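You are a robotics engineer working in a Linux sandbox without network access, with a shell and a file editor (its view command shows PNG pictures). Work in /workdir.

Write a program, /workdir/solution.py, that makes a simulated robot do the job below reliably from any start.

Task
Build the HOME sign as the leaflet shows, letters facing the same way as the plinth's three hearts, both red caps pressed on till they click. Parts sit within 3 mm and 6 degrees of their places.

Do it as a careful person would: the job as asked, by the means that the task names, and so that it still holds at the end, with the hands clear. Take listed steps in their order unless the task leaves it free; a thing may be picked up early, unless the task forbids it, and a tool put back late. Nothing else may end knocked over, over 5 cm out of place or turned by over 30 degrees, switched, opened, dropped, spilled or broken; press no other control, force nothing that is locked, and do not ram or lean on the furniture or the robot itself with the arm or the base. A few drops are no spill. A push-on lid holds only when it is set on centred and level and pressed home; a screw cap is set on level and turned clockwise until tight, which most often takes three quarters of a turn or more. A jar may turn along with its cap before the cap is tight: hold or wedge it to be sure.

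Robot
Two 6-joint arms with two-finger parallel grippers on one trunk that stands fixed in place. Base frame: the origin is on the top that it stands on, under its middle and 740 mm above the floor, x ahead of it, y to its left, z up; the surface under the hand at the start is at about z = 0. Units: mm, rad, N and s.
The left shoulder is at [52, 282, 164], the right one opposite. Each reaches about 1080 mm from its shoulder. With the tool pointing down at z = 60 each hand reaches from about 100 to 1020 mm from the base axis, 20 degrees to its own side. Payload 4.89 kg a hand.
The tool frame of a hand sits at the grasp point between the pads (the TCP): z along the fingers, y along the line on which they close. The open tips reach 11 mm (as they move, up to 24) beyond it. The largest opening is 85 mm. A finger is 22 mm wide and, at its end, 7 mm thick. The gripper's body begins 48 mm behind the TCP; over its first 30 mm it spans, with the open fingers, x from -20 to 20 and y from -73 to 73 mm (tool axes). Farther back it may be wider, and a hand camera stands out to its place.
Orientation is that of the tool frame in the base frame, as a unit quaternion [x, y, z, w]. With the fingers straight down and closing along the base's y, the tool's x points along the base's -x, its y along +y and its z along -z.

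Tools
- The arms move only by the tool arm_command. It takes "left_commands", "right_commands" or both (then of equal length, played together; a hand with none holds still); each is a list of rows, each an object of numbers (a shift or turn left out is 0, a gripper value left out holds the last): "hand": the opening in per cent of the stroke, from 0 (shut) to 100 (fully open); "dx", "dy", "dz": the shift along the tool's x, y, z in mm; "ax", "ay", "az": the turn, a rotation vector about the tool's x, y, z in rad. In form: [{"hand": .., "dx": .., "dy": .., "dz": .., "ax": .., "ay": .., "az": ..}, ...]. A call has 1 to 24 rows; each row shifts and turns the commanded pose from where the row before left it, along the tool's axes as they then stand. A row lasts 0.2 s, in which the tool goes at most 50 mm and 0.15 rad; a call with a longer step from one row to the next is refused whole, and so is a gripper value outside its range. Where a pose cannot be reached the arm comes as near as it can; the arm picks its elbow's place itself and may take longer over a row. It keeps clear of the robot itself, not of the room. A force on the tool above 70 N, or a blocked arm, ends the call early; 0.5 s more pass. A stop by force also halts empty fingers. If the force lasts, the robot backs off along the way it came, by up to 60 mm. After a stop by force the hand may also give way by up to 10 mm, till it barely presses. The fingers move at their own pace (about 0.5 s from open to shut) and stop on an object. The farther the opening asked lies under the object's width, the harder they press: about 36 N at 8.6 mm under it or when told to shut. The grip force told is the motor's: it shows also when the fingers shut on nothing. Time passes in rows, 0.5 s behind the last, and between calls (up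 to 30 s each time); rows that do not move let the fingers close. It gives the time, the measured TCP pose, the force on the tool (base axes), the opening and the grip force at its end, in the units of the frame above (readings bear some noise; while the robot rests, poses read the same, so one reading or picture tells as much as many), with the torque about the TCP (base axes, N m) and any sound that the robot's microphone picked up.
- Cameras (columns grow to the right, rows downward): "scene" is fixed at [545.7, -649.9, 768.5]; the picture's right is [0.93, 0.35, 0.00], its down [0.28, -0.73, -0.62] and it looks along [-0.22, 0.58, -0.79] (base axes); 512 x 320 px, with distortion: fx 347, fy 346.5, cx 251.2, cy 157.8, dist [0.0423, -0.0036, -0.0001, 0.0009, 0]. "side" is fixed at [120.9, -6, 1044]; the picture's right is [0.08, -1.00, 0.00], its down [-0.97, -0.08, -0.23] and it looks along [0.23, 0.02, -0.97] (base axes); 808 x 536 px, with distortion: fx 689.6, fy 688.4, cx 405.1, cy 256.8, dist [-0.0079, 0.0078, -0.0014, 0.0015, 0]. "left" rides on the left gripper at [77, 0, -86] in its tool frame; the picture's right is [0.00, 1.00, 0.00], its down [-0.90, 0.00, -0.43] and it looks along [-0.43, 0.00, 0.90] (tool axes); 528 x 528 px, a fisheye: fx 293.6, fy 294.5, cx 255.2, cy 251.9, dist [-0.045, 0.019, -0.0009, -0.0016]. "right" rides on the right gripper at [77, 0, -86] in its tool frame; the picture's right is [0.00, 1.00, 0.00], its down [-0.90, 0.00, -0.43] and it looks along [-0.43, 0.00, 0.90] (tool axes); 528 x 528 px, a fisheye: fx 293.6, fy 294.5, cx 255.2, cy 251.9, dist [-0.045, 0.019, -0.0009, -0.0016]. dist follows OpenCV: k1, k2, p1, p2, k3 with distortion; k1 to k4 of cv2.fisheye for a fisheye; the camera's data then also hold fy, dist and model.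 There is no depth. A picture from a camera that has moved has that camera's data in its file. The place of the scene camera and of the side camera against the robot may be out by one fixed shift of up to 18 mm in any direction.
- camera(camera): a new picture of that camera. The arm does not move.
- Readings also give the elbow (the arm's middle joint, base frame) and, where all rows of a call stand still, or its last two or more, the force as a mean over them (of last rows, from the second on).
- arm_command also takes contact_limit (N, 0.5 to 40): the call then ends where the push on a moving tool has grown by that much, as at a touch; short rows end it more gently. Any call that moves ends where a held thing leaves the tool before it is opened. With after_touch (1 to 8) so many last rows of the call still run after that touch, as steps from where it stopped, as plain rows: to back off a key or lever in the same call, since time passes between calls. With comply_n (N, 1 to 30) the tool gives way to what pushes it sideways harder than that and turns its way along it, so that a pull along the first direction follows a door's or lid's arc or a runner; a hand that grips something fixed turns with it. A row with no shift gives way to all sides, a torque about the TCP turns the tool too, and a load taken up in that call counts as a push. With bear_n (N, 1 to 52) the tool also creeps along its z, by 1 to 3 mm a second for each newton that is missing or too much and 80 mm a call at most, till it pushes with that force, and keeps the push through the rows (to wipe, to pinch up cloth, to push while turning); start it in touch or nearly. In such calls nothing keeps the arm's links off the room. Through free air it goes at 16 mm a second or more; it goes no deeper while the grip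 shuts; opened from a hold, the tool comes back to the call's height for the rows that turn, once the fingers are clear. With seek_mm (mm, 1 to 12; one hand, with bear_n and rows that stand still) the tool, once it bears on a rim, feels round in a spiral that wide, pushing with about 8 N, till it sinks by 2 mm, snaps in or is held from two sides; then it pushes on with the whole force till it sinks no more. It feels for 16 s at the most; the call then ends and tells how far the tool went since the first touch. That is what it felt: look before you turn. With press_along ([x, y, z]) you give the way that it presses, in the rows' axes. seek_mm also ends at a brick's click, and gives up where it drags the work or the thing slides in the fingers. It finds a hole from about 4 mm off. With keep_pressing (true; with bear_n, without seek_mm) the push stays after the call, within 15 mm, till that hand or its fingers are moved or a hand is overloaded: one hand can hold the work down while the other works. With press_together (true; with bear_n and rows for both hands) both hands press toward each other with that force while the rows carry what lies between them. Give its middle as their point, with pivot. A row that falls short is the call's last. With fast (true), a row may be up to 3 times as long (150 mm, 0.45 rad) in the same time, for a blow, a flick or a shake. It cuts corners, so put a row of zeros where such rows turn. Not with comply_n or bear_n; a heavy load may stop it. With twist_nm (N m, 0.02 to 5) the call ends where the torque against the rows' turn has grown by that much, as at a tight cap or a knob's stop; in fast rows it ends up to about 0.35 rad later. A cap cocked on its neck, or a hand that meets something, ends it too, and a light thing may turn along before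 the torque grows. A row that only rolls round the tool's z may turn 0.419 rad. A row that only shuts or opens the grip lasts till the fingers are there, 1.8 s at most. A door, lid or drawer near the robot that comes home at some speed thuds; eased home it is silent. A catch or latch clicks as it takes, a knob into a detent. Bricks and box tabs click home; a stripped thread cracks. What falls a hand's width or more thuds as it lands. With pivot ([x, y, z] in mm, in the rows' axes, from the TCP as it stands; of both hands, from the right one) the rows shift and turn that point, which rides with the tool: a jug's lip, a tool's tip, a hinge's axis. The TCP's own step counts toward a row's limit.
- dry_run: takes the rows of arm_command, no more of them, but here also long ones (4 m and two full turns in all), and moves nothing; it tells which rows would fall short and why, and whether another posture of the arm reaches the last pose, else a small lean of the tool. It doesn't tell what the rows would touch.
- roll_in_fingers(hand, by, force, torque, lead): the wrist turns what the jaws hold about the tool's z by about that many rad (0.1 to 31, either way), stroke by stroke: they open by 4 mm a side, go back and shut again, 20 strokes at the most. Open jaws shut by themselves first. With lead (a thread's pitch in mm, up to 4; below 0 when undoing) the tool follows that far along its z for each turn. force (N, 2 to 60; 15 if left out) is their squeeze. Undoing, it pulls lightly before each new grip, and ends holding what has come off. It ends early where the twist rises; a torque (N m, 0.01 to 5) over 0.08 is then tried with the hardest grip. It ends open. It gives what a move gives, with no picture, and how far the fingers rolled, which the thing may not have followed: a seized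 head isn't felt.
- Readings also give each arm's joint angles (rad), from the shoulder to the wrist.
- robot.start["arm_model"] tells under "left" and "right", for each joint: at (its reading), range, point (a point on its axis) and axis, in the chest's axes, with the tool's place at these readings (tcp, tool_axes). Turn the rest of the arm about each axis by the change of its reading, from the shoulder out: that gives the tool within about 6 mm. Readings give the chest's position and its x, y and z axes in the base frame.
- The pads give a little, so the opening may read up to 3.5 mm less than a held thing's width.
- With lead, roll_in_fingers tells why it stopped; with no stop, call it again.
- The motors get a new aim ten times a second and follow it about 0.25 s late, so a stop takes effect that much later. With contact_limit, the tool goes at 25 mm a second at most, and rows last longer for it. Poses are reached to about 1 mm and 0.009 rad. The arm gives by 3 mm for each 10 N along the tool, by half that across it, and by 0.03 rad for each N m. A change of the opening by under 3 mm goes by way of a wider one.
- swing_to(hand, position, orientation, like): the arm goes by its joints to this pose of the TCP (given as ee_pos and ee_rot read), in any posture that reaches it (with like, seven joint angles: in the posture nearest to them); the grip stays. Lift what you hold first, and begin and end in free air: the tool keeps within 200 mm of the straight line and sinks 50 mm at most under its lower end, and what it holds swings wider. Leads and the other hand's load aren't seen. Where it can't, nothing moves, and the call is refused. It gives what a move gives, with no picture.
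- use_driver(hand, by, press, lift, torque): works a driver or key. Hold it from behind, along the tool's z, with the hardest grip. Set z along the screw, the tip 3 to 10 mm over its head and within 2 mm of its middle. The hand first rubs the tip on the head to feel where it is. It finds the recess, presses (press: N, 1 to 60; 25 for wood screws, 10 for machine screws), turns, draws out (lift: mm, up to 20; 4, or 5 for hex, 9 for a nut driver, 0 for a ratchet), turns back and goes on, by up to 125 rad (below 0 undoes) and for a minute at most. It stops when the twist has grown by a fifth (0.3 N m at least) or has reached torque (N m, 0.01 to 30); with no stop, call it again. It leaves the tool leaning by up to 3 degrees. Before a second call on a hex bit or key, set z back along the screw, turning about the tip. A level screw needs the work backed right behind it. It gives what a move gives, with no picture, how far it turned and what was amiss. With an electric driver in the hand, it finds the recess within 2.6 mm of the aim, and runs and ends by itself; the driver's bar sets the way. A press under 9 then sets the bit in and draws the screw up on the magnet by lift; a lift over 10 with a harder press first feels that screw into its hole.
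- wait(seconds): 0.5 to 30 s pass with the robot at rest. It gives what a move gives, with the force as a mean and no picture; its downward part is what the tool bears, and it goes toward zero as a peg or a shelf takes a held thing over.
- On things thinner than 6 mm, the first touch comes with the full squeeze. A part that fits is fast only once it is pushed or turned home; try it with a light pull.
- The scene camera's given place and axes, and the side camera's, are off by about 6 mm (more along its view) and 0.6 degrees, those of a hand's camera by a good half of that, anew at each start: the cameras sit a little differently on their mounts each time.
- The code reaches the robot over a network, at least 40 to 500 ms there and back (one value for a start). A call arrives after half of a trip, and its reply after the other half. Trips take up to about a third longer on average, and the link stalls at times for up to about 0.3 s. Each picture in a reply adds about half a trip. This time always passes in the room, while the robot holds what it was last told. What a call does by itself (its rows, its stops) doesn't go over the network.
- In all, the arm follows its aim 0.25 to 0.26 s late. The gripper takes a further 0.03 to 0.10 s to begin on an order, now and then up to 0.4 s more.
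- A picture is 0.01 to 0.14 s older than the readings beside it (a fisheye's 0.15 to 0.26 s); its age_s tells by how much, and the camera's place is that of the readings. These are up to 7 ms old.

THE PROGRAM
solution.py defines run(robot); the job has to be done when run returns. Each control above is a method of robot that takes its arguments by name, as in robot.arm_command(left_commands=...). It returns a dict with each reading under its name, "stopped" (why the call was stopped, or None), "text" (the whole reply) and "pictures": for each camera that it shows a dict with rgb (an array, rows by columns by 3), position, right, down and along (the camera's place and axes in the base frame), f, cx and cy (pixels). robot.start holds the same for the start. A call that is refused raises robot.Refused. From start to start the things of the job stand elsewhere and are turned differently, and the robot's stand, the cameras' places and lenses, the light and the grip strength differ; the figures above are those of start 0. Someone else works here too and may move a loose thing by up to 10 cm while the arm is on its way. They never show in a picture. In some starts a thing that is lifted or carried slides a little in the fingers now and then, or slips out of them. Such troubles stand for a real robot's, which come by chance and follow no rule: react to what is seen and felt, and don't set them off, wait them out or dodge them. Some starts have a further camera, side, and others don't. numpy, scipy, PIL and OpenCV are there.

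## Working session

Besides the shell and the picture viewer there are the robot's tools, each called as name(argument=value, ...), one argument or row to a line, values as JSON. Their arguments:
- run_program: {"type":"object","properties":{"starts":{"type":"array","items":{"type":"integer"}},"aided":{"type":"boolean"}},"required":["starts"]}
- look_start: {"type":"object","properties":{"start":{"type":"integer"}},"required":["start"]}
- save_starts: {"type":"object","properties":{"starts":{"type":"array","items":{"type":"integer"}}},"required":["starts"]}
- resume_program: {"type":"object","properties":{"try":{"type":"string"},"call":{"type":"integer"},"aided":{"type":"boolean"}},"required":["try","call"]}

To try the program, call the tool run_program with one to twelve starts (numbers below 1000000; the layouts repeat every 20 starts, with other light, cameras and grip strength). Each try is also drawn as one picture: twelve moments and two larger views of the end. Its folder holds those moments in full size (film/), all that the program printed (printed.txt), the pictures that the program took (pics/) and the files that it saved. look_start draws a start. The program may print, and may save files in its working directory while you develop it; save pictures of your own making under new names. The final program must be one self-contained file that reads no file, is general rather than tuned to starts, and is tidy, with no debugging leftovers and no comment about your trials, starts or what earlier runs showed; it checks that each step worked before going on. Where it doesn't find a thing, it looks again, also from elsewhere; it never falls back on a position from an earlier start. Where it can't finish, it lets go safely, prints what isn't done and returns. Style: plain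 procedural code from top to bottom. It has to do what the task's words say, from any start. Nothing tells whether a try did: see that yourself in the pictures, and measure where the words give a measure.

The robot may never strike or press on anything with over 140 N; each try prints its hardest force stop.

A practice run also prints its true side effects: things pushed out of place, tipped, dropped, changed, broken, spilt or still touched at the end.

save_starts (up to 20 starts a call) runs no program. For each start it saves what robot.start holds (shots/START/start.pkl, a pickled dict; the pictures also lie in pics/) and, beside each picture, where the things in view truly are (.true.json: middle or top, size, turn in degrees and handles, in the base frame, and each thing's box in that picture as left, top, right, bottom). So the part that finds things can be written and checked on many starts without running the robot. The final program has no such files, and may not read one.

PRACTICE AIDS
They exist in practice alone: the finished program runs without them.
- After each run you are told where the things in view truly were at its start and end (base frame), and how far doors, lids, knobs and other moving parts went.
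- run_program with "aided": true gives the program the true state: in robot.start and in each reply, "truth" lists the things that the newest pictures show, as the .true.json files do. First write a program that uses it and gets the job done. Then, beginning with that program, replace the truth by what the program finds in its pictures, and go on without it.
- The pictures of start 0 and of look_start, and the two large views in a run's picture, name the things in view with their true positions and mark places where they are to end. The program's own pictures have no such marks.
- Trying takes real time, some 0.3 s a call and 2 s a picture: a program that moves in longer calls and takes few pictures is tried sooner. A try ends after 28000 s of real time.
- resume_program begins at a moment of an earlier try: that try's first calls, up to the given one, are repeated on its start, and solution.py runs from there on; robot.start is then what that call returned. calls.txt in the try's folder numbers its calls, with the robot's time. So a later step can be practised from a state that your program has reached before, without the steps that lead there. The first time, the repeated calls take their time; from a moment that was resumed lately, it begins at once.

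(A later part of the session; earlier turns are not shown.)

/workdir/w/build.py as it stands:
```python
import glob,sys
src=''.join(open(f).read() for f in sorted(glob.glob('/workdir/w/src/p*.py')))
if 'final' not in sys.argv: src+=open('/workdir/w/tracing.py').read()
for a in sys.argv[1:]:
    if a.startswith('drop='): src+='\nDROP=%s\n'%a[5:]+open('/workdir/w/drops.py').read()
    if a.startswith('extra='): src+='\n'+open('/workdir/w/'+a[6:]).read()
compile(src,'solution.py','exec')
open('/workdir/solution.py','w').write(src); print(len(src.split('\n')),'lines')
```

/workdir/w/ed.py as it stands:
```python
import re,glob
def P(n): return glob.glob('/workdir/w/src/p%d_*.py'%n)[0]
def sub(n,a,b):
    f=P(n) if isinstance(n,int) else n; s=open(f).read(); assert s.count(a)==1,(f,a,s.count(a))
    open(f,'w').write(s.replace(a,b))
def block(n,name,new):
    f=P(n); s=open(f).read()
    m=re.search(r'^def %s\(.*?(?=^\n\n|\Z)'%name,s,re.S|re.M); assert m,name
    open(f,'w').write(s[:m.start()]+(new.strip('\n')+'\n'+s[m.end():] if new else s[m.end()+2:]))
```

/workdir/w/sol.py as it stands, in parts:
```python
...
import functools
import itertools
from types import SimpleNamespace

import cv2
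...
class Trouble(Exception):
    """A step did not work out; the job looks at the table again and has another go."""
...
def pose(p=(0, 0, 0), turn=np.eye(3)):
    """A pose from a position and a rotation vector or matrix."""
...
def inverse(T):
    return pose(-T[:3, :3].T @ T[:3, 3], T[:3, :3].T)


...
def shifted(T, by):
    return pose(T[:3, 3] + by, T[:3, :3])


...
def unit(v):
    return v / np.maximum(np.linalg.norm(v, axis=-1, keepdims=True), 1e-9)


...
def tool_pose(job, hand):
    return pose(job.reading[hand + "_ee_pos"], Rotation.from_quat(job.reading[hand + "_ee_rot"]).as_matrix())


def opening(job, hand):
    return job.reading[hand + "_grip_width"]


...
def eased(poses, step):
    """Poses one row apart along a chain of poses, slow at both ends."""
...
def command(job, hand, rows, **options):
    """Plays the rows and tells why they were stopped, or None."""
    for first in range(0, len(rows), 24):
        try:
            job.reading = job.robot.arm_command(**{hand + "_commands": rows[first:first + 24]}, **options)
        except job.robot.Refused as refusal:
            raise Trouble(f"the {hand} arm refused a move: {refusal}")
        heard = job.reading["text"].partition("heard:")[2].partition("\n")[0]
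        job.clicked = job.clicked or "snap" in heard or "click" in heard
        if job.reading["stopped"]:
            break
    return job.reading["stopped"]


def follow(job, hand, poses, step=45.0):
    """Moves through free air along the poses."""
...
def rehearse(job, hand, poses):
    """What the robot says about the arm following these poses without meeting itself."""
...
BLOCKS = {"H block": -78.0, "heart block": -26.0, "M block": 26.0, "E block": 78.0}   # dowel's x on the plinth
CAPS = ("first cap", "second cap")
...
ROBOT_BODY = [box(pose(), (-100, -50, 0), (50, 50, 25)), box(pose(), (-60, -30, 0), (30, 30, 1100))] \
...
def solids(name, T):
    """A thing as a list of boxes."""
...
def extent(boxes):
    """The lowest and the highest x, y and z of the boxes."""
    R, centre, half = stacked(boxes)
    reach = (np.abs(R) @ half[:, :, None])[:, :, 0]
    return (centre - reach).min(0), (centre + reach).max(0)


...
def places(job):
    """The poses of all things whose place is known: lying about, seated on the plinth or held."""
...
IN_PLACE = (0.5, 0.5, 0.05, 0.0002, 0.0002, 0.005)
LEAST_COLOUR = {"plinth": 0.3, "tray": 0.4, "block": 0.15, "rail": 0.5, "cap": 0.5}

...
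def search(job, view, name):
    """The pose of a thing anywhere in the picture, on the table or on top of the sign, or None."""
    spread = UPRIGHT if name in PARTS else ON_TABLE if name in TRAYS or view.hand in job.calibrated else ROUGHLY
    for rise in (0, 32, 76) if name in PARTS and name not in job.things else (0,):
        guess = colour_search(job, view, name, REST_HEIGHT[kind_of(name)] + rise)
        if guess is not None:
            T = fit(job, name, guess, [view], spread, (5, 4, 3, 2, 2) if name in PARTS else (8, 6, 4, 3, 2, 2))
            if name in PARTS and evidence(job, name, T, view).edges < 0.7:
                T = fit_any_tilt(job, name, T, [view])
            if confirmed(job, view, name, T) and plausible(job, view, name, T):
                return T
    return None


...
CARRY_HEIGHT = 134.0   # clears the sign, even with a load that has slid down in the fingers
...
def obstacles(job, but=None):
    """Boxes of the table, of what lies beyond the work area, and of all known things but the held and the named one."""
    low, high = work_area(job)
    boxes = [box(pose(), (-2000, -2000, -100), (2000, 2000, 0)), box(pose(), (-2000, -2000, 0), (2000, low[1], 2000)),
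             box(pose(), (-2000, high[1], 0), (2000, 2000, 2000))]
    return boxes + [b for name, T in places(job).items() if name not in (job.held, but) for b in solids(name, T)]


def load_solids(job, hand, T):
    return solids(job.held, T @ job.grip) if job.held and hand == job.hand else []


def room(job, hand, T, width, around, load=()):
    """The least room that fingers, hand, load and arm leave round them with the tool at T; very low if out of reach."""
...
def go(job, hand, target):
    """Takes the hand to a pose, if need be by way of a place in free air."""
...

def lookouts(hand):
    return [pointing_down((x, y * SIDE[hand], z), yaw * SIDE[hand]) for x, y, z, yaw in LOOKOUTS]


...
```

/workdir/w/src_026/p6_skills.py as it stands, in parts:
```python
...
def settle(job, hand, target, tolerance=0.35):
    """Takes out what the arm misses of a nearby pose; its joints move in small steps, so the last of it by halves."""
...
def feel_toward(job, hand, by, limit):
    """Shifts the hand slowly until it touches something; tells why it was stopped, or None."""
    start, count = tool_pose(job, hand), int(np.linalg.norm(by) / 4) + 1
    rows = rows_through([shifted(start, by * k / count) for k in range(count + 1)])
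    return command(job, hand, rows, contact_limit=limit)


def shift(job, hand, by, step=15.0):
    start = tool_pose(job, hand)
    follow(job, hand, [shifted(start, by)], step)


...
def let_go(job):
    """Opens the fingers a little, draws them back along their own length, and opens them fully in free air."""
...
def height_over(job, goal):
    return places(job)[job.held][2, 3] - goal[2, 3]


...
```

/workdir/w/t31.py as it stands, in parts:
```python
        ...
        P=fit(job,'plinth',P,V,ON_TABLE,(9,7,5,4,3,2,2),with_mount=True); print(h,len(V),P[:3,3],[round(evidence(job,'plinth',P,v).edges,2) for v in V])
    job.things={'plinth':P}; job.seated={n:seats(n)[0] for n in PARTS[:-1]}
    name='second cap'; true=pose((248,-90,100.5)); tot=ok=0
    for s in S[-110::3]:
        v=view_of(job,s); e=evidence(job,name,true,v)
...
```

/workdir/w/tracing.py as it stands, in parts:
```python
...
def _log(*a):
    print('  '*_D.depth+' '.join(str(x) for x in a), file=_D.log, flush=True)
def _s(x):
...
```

```bash
cd /workdir/w; cat > e.py <<'EOF'
from ed import *
sub(4,'''    for rise in (0, 32, 76) if''','''    for rise in LEVELS if''')
sub(4,'''LEAST_COLOUR =''','''LEVELS = (0, 32, 76, 88)   # on which a part may come to rest: table, plinth, seated blocks, seated rail
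LEAST_COLOUR =''')
EOF
python3 e.py; sed -i "s/job.things={'plinth':P}; job.seated/job.things={'plinth':P,'leaflet':pose((548,-125,0))}; job.seated/; s/S\[-110::3\]/S[-110::2]/" t31.py; python3 t31.py | tail -n +3 | sed 's/np.float64//g; s/array//g'
```

```text
455 right dist 292 true: 0.58 0.53 0.89 True (([-1.05, -0.73,  0.56]), (1.0))
467 left dist 373 true: 0.62 0.49 0.81 True (([-3.06, -2.08,  0.61]), (1.0))
476 left dist 224 true: 0.58 0.34 0.49 True (([-0.07,  0.61, -0.53]), (0.01))
500 right dist 279 true: 0.60 0.25 0.55 True (([-3.74, -3.19,  0.58]), (1.0))
529 right dist 240 true: 0.60 0.81 0.86 True (([-0.48, -0.07,  0.4 ]), (1.0))
549 right dist 410 true: 0.60 0.50 0.87 True (([-2.05, -0.26,  0.68]), (1.0))
571 left dist 276 true: 0.60 0.42 0.55 True (([-3.49, -3.73,  0.58]), (1.0))
595 right dist 222 true: 0.62 0.42 0.53 True (([-1.22,  0.28, -4.52]), (-0.55))
604 right dist 269 true: 0.60 0.44 0.79 True (([-1.58,  0.09,  0.67]), (1.0))
634 right dist 293 true: 0.58 0.60 0.90 True (([-0.86, -0.66,  0.49]), (1.0))
654 right dist 293 true: 0.58 0.68 0.91 True (([-0.88, -0.61,  0.56]), (1.0))
675 right dist 292 true: 0.58 0.63 0.90 True (([-0.75, -0.8 ,  0.51]), (1.0))
687 left dist 374 true: 0.62 0.51 0.84 True (([-2.88, -2.05,  0.58]), (1.0))
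695 left dist 220 true: 0.58 0.37 0.52 True (([ 0.22,  0.6 , -0.56]), (0.02))
719 right dist 277 true: 0.60 0.31 0.55 True (([-3.65, -3.33,  0.59]), (1.0))
748 right dist 239 true: 0.60 0.78 0.85 True (([  8.92,  -0.18, -13.15]), (-0.83))
767 right dist 410 true: 0.60 0.51 0.86 True (([-1.95, -0.15,  0.66]), (1.0))
789 left dist 277 true: 0.60 0.40 0.55 True (([-3.42, -3.51,  0.65]), (1.0))
813 right dist 223 true: 0.62 0.39 0.51 True (([-0.93,  0.32, -2.76]), (0.02))
822 right dist 268 true: 0.60 0.47 0.81 True (([-1.52, -0.09,  0.64]), (1.0))
852 right dist 293 true: 0.58 0.46 0.89 True (([-0.88, -0.91,  0.47]), (1.0))
864 left dist 374 true: 0.62 0.52 0.79 True (([-2.95, -2.48,  0.64]), (1.0))
872 left dist 222 true: 0.62 0.40 0.51 True (([ 0.01,  0.47, -0.62]), (0.03))
896 right dist 279 true: 0.60 0.32 0.56 True (([-3.54, -3.63,  0.61]), (1.0))
924 right dist 242 true: 0.60 0.79 0.86 True (([-0.84, -0.22,  0.32]), (1.0))
944 right dist 411 true: 0.60 0.48 0.88 True (([-1.77, -0.24,  0.65]), (1.0))
965 left dist 278 true: 0.60 0.36 0.55 True (([-3.46, -3.24,  0.59]), (1.0))
989 right dist 222 true: 0.62 0.42 0.51 True (([-0.86,  0.19, -2.73]), (0.03))
998 right dist 269 true: 0.60 0.45 0.80 True (([-1.56,  0.31,  0.66]), (1.0))
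29 29
```

```bash
cd /workdir/w; cat drops.py; grep -n "shift(job" src/*.py; grep -l "test" ../runs/0*/log.txt | tr '\n' ' '
```

```text
# ---- development only: lets parts fall on purpose, to practise picking them up again
_dropped=set(); _insert=insert
def insert(job,goal):
    name=job.held
    if name not in _dropped and name in DROP:
        _dropped.add(name); T=tool_pose(job,job.hand); rng=np.random.default_rng(int(abs(T[0,3])*100))
        B=shifted(goal,(CARRY_HEIGHT+HALF[kind_of(name)][2]-goal[2,3])*Z)@inverse(job.grip)
        f=float(np.clip(rng.uniform(-0.1,1.15),0,1))
        turn=rng.uniform(0.05,0.45)*rng.choice([-1,1])*(X if name=='rail' or rng.random()<0.4 else Y)
        try_going(job,job.hand,shifted(between(T,B,f),12*Z)@pose(turn=turn))
        _log('!! TEST DROP',name,'f %.2f'%f,_s(places(job)[name]))
        set_opening(job,job.hand,85); job.held=None; job.doubtful.update(set(BLOCKS)&set(job.seated))
        raise Trouble('test drop')
    _insert(job,goal)
src/p6_skills.py:137:def shift(job, hand, by, step=15.0):
src/p6_skills.py:169:    shift(job, hand, (CARRY_HEIGHT - extent(solids(name, T))[0][2]) * Z, 25)
src/p6_skills.py:227:    shift(job, hand, 80 * Z)
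src/p6_skills.py:284:        shift(job, hand, (start - height_over(job, goal) + 4) * Z)
src/p6_skills.py:365:    shift(job, job.hand, 40 * Z)
src/p6_skills.py:393:    shift(job, job.hand, 65 * Z)
src/p7_run.py:121:    shift(job, hand, max(0, 190 - tool_pose(job, hand)[2, 3]) * Z)
../runs/018_start123/log.txt ../runs/018_start124/log.txt ../runs/018_start132/log.txt ../runs/018_start134/log.txt ../runs/018_start135/log.txt ../runs/018_start137/log.txt ../runs/018_start138/log.txt ../runs/018_start139/log.txt ../runs/025_start192/log.txt 
```

```bash
cd /workdir/w; cat > e.py <<'EOF'
from ed import *
block(6,'shift','')
sub(5,'''def lookouts(hand):''','''def lift(job, hand, height, step=15.0):
    """Raises the hand by so much; where it would meet the robot itself, on a slant away from it."""
    start, width, around = tool_pose(job, hand), opening(job, hand), obstacles(job)
    away = unit(min(((start[:3, 3] - T[:3, 3]) * (1, 1, 0) for T, _ in ROBOT_BODY), key=np.linalg.norm))
    top = shifted(start, height * Z)
    slants = [[shifted(start, bend * Z), shifted(top, slope * (height - bend) * away)]
              for slope in (0.5, 1) for bend in (60, 30, 15, 0) if bend < height]

    def free(poses):
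        rooms = (room(job, hand, T, width, around, load_solids(job, hand, T)) for T in eased(poses, 15)[1:])
        return all(gap > 0 for gap in rooms) and "short" not in rehearse(job, hand, eased([start, *poses], 15))

    straight = "short" not in rehearse(job, hand, eased([start, top], 15))
    follow(job, hand, [top] if straight else next(filter(free, slants), [top]), step)


def lookouts(hand):''')
sub(6,'shift(job, hand, (CARRY_HEIGHT - extent(solids(name, T))[0][2]) * Z, 25)','lift(job, hand, CARRY_HEIGHT - extent(solids(name, T))[0][2], 25)')
sub(6,'shift(job, hand, 80 * Z)','lift(job, hand, 80)')
sub(6,'shift(job, hand, (start - height_over(job, goal) + 4) * Z)','lift(job, hand, start - height_over(job, goal) + 4)')
sub(6,'shift(job, job.hand, 40 * Z)','lift(job, job.hand, 40)')
sub(6,'shift(job, job.hand, 65 * Z)','lift(job, job.hand, 65)')
sub(7,'shift(job, hand, max(0, 190 - tool_pose(job, hand)[2, 3]) * Z)','lift(job, hand, max(0, 190 - tool_pose(job, hand)[2, 3]))')
EOF
python3 e.py; grep -n -B3 -A3 "^def pick" src/p6_skills.py | head -12
cat > perch.py <<'EOF'


# ---- development only: leaves parts on awkward places on the sign, to practise finding them there
_perched=set(); _insert=insert
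_PERCH={'first cap':pose((10,1,81.5)), 'second cap':pose((-20,-33.5,25.5)), 'M block':pose((-26,0,81)), 'rail':pose((0,0,65),1.45*Z)}
def insert(job,goal):
    name=job.held
    if name not in _perched and name in _PERCH:
        _perched.add(name); P=job.things['plinth']; spot=P@_PERCH[name]
        if name!='rail': spot[:3,:3]=goal[:3,:3]
        if name=='second cap':
            spot=shifted(spot,60*Z)
        if name=='rail' and np.linalg.norm(spot[:3,2]-goal[:3,2])>1: spot=spot@pose(turn=np.pi*X)
        go(job,job.hand,shifted(spot,70*Z)@inverse(job.grip))
        settle(job,job.hand,shifted(spot,25*Z)@inverse(job.grip))
        feel_toward(job,job.hand,-26*Z,4)
        _log('!! TEST PERCH',name,_s(places(job)[name]))
        let_go(job); job.doubtful.update(set(BLOCKS)&set(job.seated))
        raise Trouble('test drop')
    _insert(job,goal)
EOF
cd ..; python3 w/build.py extra=perch.py
```

```text
134-    return command(job, hand, rows, contact_limit=limit)
135-
136-
137:def pick(job, name, plan, chances):
138-    """From above a thing, takes hold of it as planned, and lifts it."""
139-    hand, planned = plan.hand, job.things[name]
140-    view = look(job, hand)
1844 lines
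```

run_program(
  starts=[193,203],
  aided=true,
)

```text
start 193: the program ran to its end; ended at 1153 s after 705 calls; force stops 0; side effects: none; picture: runs/029_start193/film.png
truly, at the start (base frame, mm): sign plinth middle [376.0, -133.0, 50.0], turned 153.0 degrees; black letter block middle [455.0, 245.0, 27.0], turned 174.0 degrees; white letter block middle [383.0, 226.0, 27.0], turned 90.0 degrees; blue letter block middle [257.0, 112.0, 27.0], turned -19.0 degrees; purple letter block middle [286.0, 224.0, 27.0], turned 169.0 degrees; sign rail middle [411.0, -365.0, 18.0], turned -143.0 degrees; red dowel cap middle [209.0, -134.0, 10.0], turned 136.0 degrees; red dowel cap middle [179.0, -399.0, 10.0], turned 7.0 degrees; sign leaflet middle [638.0, -105.0, 133.0], turned -90.0 degrees; rail tray middle [359.0, -393.0, 8.0], turned -92.0 degrees; letter tray middle [339.0, 235.0, 8.0], turned -78.0 degrees
truly, at the end (base frame, mm): sign plinth middle [376.0, -133.0, 50.0], turned 153.0 degrees; black letter block middle [445.0, -168.0, 56.0], turned 153.0 degrees; white letter block middle [399.0, -145.0, 56.0], turned 153.0 degrees; blue letter block middle [353.0, -121.0, 56.0], turned 153.0 degrees; purple letter block middle [307.0, -98.0, 56.0], turned 153.0 degrees; sign rail middle [376.0, -132.0, 84.0], turned -27.0 degrees; red dowel cap middle [307.0, -97.0, 100.0], turned 120.0 degrees; red dowel cap middle [446.0, -168.0, 101.0], turned 13.0 degrees; sign leaflet middle [638.0, -105.0, 133.0], turned -90.0 degrees; rail tray middle [359.0, -393.0, 8.0], turned -92.0 degrees
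the sign is built

start 203: the program ran to its end; ended at 1107 s after 723 calls; force stops 0; side effects: none; picture: runs/029_start203/film.png
truly, at the start (base frame, mm): sign plinth middle [224.0, -92.0, 50.0], turned -4.0 degrees; black letter block middle [470.0, 63.0, 27.0], turned -71.0 degrees; white letter block middle [383.0, 244.0, 27.0], turned 27.0 degrees; blue letter block middle [402.0, 148.0, 27.0], turned 98.0 degrees; purple letter block middle [280.0, 84.0, 27.0], turned -73.0 degrees; sign rail middle [327.0, -370.0, 18.0], turned 162.0 degrees; red dowel cap middle [315.0, -198.0, 10.0], turned -85.0 degrees; red dowel cap middle [202.0, -519.0, 15.0], turned -133.0 degrees; sign leaflet middle [645.0, -125.0, 133.0], turned -90.0 degrees; letter tray middle [357.0, 167.0, 8.0], turned -90.0 degrees; rail tray middle [349.0, -426.0, 8.0], turned -95.0 degrees
truly, at the end (base frame, mm): sign plinth middle [224.0, -92.0, 50.0], turned -4.0 degrees; black letter block middle [147.0, -86.0, 56.0], turned -4.0 degrees; white letter block middle [199.0, -89.0, 56.0], turned -4.0 degrees; blue letter block middle [250.0, -93.0, 56.0], turned -4.0 degrees; purple letter block middle [302.0, -98.0, 56.0], turned -4.0 degrees; sign rail middle [224.0, -92.0, 84.0], turned -4.0 degrees; red dowel cap middle [146.0, -86.0, 101.0], turned -81.0 degrees; red dowel cap middle [302.0, -98.0, 102.0], turned -84.0 degrees; sign leaflet middle [645.0, -125.0, 133.0], turned -90.0 degrees; rail tray middle [349.0, -426.0, 8.0], turned -95.0 degrees; letter tray middle [357.0, 167.0, 8.0], turned -90.0 degrees
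the sign is built
```

```bash
cd /workdir; for s in 193 203; do echo == $s; grep -n "> pick\|TROUBLE\|heard\|TEST\|dry:" runs/029_start$s/log.txt | cut -c1-150 | sed 's/  */ /g' | uniq; grep -A9 "TEST" runs/029_start$s/log.txt | grep -c zzz; grep "studied.*cap" runs/029_start$s/log.txt | sed 's/  */ /g'; done
```

```text
== 193
55: > pick H block plan(left T(454.9 245.3 42.5|y174.6 t0.1) w44 gap8 grip[ 0. 0. 15.23]) {'chances': 4} @95
89: > pick heart block plan(left T(382.9 226.6 42.5|y90.0 t0.1) w44 gap8 grip[ 0. -0. 15.23]) {'chances': 4} @139
123: > pick M block plan(left T(256.5 112.1 42.6|y-19.2 t0.0) w44 gap8 grip[-0. -0. 15.23]) {'chances': 4} @194
131:!! TEST PERCH M block T(399.3 -144.3 100.1|y153.1 t0.3)
135:!! TROUBLE test drop
154: !! TROUBLE the heart block stays askew
170: > pick M block plan(right T(397.7 -144.5 115.6|y152.8 t0.1) w44 gap8 grip[ 0. 0. 15.23]) {'chances': 4} @279
202: > pick E block plan(right T(284.9 224.9 42.4|y-11.4 t0.2) w44 gap8 grip[ 0. -0. 15.23]) {'chances': 4} @321
239: > pick rail plan(right T(412.6 -367.3 37.4|y-143.9 t10.6) w26 gap8 grip[-0. 0. 20.07]) {'chances': 4} @369
247:!! TEST PERCH rail T(375.4 -133.1 84.1|y-124.2 t0.2)
251:!! TROUBLE test drop
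278: > pick rail plan(right T(374.3 -133.0 104.9|y55.7 t0.4) w26 gap8 grip[-0. -0. 20.07]) {'chances': 4} @427
312: > pick first cap plan(right T(189.4 -399.1 27.7|y-2.0 t32.0) w22 gap4 grip[ 0. 0. 20.53]) {'chances': 4} @481
320:!! TEST PERCH first cap T(366.5 -128.8 100.4|y-116.7 t0.1)
324:!! TROUBLE test drop
345: !! TROUBLE the first cap is not where it was
359: > pick first cap plan(right T(367.1 -128.3 116.5|y73.2 t0.0) w22 gap8 grip[ 0. 0. 16.24]) {'chances': 4} @550
378: cmd right 8 {'bear_n': 11} stop: pos [ 445.8 -168.5 114.8] F [-5.3 0.8 9.6] w 21.5 t 949.1 heard: snap
388: > pick second cap plan(right T(208.2 -133.3 26.6|y156.5 t0.0) w22 gap8 grip[ 0. 0. 16.24]) {'chances': 4} @597
396:!! TEST PERCH second cap T(408.3 -112.5 103.7|y138.0 t0.2)
400:!! TROUBLE test drop
409: !! TROUBLE no hand has a way to the heart block
426: > pick second cap plan(right T(410.2 -106.3 62.4|y-110.1 t8.0) w22 gap3 grip[ 4. 0. 18.53]) {'chances': 4} @655
445: cmd right 8 {'bear_n': 11} stop: pos [310.2 -91.3 116.3] F [-1.6 -2.6 10.8] w 22.1 t 1123.5 heard: snap
0
 studied first cap T(178.6 -398.8 10.3|y-122.0 t0.1) err [-0.43 0.23 0.33] yaw -129.0 (true tilt 0) [1.0, 1.0]
 studied first cap T(367.1 -128.3 100.3|y58.2 t0.0) err [-0.92 0.66 0.3 ] yaw 46.2 (true tilt 0) [0.93, 0.97]
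 studied second cap T(208.2 -133.3 10.4|y141.5 t0.0) err [-0.78 0.68 0.4 ] yaw 5.5 (true tilt 0) [1.0, 1.0]
 studied second cap T(408.0 -112.4 44.6|y-140.1 t0.0) err [-1.05 0.58 0.57] yaw 93.9 (true tilt 0) [0.98, 1.0]
== 203
51: > pick H block plan(left T(469.3 63.9 42.6|y-71.0 t0.5) w44 gap8 grip[-0. 0. 15.23]) {'chances': 4} @91
83: > pick heart block plan(left T(383.2 245.1 42.5|y27.3 t0.0) w44 gap8 grip[ 0. 0. 15.23]) {'chances': 4} @142
115: > pick M block plan(left T(401.7 149.2 42.4|y-81.9 t0.1) w44 gap8 grip[ 0. -0. 15.23]) {'chances': 4} @185
123:!! TEST PERCH M block T(199.0 -90.0 106.2|y-4.2 t0.2)
127:!! TROUBLE test drop
148: > pick M block plan(left T(197.3 -89.2 115.4|y-4.2 t0.1) w44 gap8 grip[ 0. -0. 15.23]) {'chances': 4} @234
180: > pick E block plan(left T(279.7 84.3 42.3|y-73.2 t0.1) w44 gap8 grip[-0. -0. 15.23]) {'chances': 4} @280
230: > pick rail plan(right T(327.7 -365.8 38.4|y-18.6 t10.2) w26 gap8 grip[ 0. -0. 20.07]) {'chances': 4} @343
238:!! TEST PERCH rail T(224.0 -92.1 87.2|y79.0 t0.4)
242:!! TROUBLE test drop
269: > pick rail plan(right T(222.9 -91.9 103.9|y79.0 t0.2) w26 gap8 grip[-0. 0. 20.07]) {'chances': 4} @398
303: > pick first cap plan(right T(313.9 -197.6 26.2|y56.1 t0.0) w22 gap8 grip[ 0. 0. 16.23]) {'chances': 4} @445
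311:!! TEST PERCH first cap T(232.7 -90.3 99.1|y145.7 t0.5)
315:!! TROUBLE test drop
338: > pick first cap plan(right T(231.7 -90.2 116.0|y21.3 t0.0) w22 gap8 grip[-0. 0. 16.23]) {'chances': 4} @501
357: cmd right 8 {'bear_n': 11} stop: pos [145.5 -86.6 115.2] F [-1.9 -3. 11.2] w 20.8 t 778.5 heard: snap
363: dry: right hand would fall short: row 22, 23, 24 (row 22: the arm would meet the robot's body; short by 9.0 mm and 0.175 rad; no clear post
368: > pick second cap plan(right T(211.4 -519.9 32.6|y173.3 t32.0) w22 gap5 grip[-0. 0. 20.53]) {'chances': 4} @542
376:!! TEST PERCH second cap T(201.1 -122.7 103.5|y-64.3 t0.2)
380:!! TROUBLE test drop
403: > pick second cap plan(right T(222.6 -151.5 33.3|y-88.2 t0.6) w21 gap4 grip[-4. 0.15 22.59]) {'chances': 0} @597
426: > pick second cap plan(right T(241.1 -201.6 27.9|y179.6 t24.0) w22 gap8 grip[ 0. 0. 18.53]) {'chances': 0} @643
447: > pick second cap plan(right T(282.9 -199.1 26.4|y31.2 t0.0) w22 gap8 grip[ 0. 0. 16.23]) {'chances': 4} @679
466: cmd right 8 {'bear_n': 11} stop: pos [302.6 -97.1 114. ] F [-2.1 -4.9 9.4] w 21.2 t 1079.2 heard: snap
468: cmd right 1 {} stop: pos [302.6 -97.1 115.3] F [-0.7 0.1 0.2] w 31.3 t 1081.6 heard: pop
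0
 studied first cap T(313.9 -197.6 10.0|y146.1 t0.0) err [-1.15 0.37 0. ] yaw -128.9 (true tilt 0) [1.0, 0.99]
 studied first cap T(231.7 -90.2 99.8|y171.3 t0.0) err [-1.27 0.79 -0.25] yaw -100.7 (true tilt 0) [1.0, 0.96]
 studied second cap T(200.5 -518.6 15.2|y-66.7 t0.1) err [-1.45 0.36 0.23] yaw 66.3 (true tilt 0) [1.0, 1.0]
 studied second cap T(222.1 -147.6 10.8|y-88.2 t89.4) err [-0.91 0.44 0.76] yaw -179.2 (true tilt 90) [0.99, 0.95]
 studied second cap T(233.6 -201.5 11.0|y89.6 t89.6) err [-0.42 0.47 1.02] yaw -0.4 (true tilt 90) [0.92, 0.99]
 studied second cap T(283.0 -199.1 10.1|y151.2 t0.0) err [-1.05 0.86 0.14] yaw -120.8 (true tilt 0) [1.0, 1.0]
```

```bash
cd /workdir; sed -n '455,476p' runs/029_start203/log.txt | cut -c1-220; echo; grep -h -o "heard: .*" runs/0*/log.txt | sort | uniq -c; grep -n "heard:.*pop" runs/0*/log.txt | cut -c1-200; python3 - <<'EOF'
import glob,re,numpy as np
R=[]
for f in sorted(glob.glob('/workdir/runs/0*/log.txt')):
    L=open(f).read().split('\n')
    for i,l in enumerate(L):
        if 'heard: snap' in l and i+2<len(L) and 'let_go' in L[i+1]:
            g=lambda s:[float(x) for x in re.search(r'pos \[(.*?)\]',s)[1].split()]+[float(x) for x in re.search(r'F \[(.*?)\]',s)[1].split()]
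            try: a,b=g(l),g(L[i+2])
            except Exception: continue
            R.append((b[2]-a[2],a[5],'bear' in l))
R=np.array(R); print(len(R)); print('rise at opening',np.sort(R[:,0]).round(1)); print('by bear',R[:,2].mean())
EOF
```

```text
     picture 101 right T(300.7 -97.5 161.0|y25.2 t0.3)
     grip [-1.65 -0.3  15.06] tilt(y) 0.1 {'shown': 0.58, 'edges': 0.78, 'colour': 0.97, 'hole': 0.0} plinth T(222.4 -90.8 18.8|y-4.5 t0.0) {'shown': 0.36, 'edges': 0.76, 'colour': 1.0, 'hole': 0.0}
     settle calls 3 from [-1.64 -1.24 32.61] to [-0.14  0.46  0.31] mrad [1.48 0.51 1.  ]
     picture 102 right T(302.2 -95.8 128.7|y25.7 t0.2)
     grip [-1.51 -0.43 14.81] tilt(y) -0.1 {'shown': 0.58, 'edges': 0.96, 'colour': 0.99, 'hole': 0.0} plinth T(223.0 -90.7 18.8|y-4.4 t0.0) {'shown': 0.3, 'edges': 0.65, 'colour': 0.97, 'hole': 0.0}
     settle calls 2 from [-0.77  0.98  0.57] to [ 0.33 -0.02 -0.53] mrad [ 3.27 -2.89  1.15]
   height over 11.67
     cmd right 4 {'contact_limit': 8} stop: stopped in row 4 (right hand): TOUCH pos [302.6 -97.3 115.6] F [ 0.2 -0.8  1.5] w 21.2 t 1077.0
   height over -0.33
   height over -0.33
   height over -0.33
     cmd right 8 {'bear_n': 11} stop:  pos [302.6 -97.1 114. ] F [-2.1 -4.9  9.4] w 21.2 t 1079.2 heard: snap
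  > let_go   @701
       cmd right 1 {} stop:  pos [302.6 -97.1 115.3] F [-0.7  0.1  0.2] w 31.3 t 1081.6 heard: pop
       cmd right 1 {} stop:  pos [302.7 -96.4 141.5] F [0.8 0.3 1.2] w 85.4 t 1084.7
> square_up  H block  @704
   picture 103 right T(146.5 -85.4 148.4|y175.6 t0.3)
    sits H block True [ 0.32 -0.06 -0.23] deg [-0.   -0.02  0.07] {'shown': 0.54, 'edges': 0.93, 'colour': 0.97, 'hole': 0.0}
> square_up  heart block  @709
   picture 104 right T(198.1 -90.2 146.8|y175.6 t0.2)
    sits heart block True [0.01 0.48 0.11] deg [-0.04 -0.02 -0.23] {'shown': 0.41, 'edges': 0.96, 'colour': 0.5, 'hole': 0.0}
> square_up  M block  @713

      1 heard: pop
    105 heard: snap
     72 heard: thud
      1 heard: thud, thud
runs/029_start203/log.txt:468:       cmd right 1 {} stop:  pos [302.6 -97.1 115.3] F [-0.7  0.1  0.2] w 31.3 t 1081.6 heard: pop
81
rise at opening [-0.3 -0.3 -0.3 -0.3 -0.3 -0.2 -0.2 -0.2 -0.2 -0.2 -0.2 -0.2 -0.1 -0.1
 -0.1 -0.1 -0.1 -0.1 -0.1 -0.1 -0.1 -0.1 -0.1 -0.1 -0.1 -0.1 -0.1 -0.1
 -0.1 -0.1 -0.1 -0.1 -0.1 -0.1 -0.1 -0.1 -0.1 -0.1 -0.1 -0.1 -0.1 -0.1
 -0.1 -0.1 -0.1 -0.1 -0.1 -0.1 -0.1 -0.1 -0.1 -0.1 -0.1 -0.1 -0.1 -0.1
 -0.1 -0.1 -0.1 -0.1 -0.1  0.   0.   0.   0.   0.   0.   0.   0.   0.
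  0.   0.   0.   0.   0.   0.   0.   0.   0.   0.   1.3]
by bear 1.0
```

```bash
cd /workdir/w; cat > e.py <<'EOF'
from ed import *
sub(1,'''        heard = job.reading["text"].partition("heard:")[2].partition("\\n")[0]
        job.clicked = job.clicked or "snap" in heard or "click" in heard
''','''        heard = job.reading["text"].partition("heard:")[2].partition("\\n")[0]
        for sound in re.findall("snap|click|pop", heard):
            job.clicked = sound != "pop"   # a cap pops as it comes loose again
''')
sub(0,'''import itertools
''','''import itertools
import re
''')
EOF
python3 e.py
cat > pop.py <<'EOF'


# ---- development only: pulls a clicked cap loose again before letting go
_let_go=let_go
def let_go(job):
    if job.held in CAPS and job.clicked:
        _log('!! TEST POP'); feel_toward(job,job.hand,(4.5 if job.held==CAPS[0] else 7)*Z,25)
    _let_go(job)
EOF
cd ..; python3 w/build.py extra=pop.py
```

```text
1834 lines
```

run_program(
  starts=[213],
  aided=true,
)

```text
start 213: the program ran to its end; ended at 843 s after 626 calls; force stops 0; side effects: none; picture: runs/030_start213/film.png
truly, at the start (base frame, mm): sign plinth middle [376.0, -133.0, 50.0], turned 153.0 degrees; black letter block middle [455.0, 245.0, 27.0], turned 174.0 degrees; white letter block middle [383.0, 226.0, 27.0], turned 90.0 degrees; blue letter block middle [257.0, 112.0, 27.0], turned -19.0 degrees; purple letter block middle [286.0, 224.0, 27.0], turned 169.0 degrees; sign rail middle [411.0, -365.0, 18.0], turned -143.0 degrees; red dowel cap middle [209.0, -134.0, 10.0], turned 136.0 degrees; red dowel cap middle [179.0, -399.0, 10.0], turned 7.0 degrees; sign leaflet middle [638.0, -105.0, 133.0], turned -90.0 degrees; letter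 tray middle [339.0, 235.0, 8.0], turned -78.0 degrees; rail tray middle [359.0, -393.0, 8.0], turned -92.0 degrees
truly, at the end (base frame, mm): sign plinth middle [376.0, -133.0, 50.0], turned 153.0 degrees; black letter block middle [445.0, -168.0, 56.0], turned 153.0 degrees; white letter block middle [400.0, -145.0, 56.0], turned 153.0 degrees; blue letter block middle [353.0, -122.0, 56.0], turned 153.0 degrees; purple letter block middle [307.0, -98.0, 56.0], turned 153.0 degrees; sign rail middle [376.0, -132.0, 84.0], turned 153.0 degrees; red dowel cap middle [307.0, -98.0, 101.0], turned 136.0 degrees; red dowel cap middle [446.0, -168.0, 101.0], turned -165.0 degrees; sign leaflet middle [638.0, -105.0, 133.0], turned -90.0 degrees; rail tray middle [359.0, -393.0, 8.0], turned -92.0 degrees
the sign is built
```

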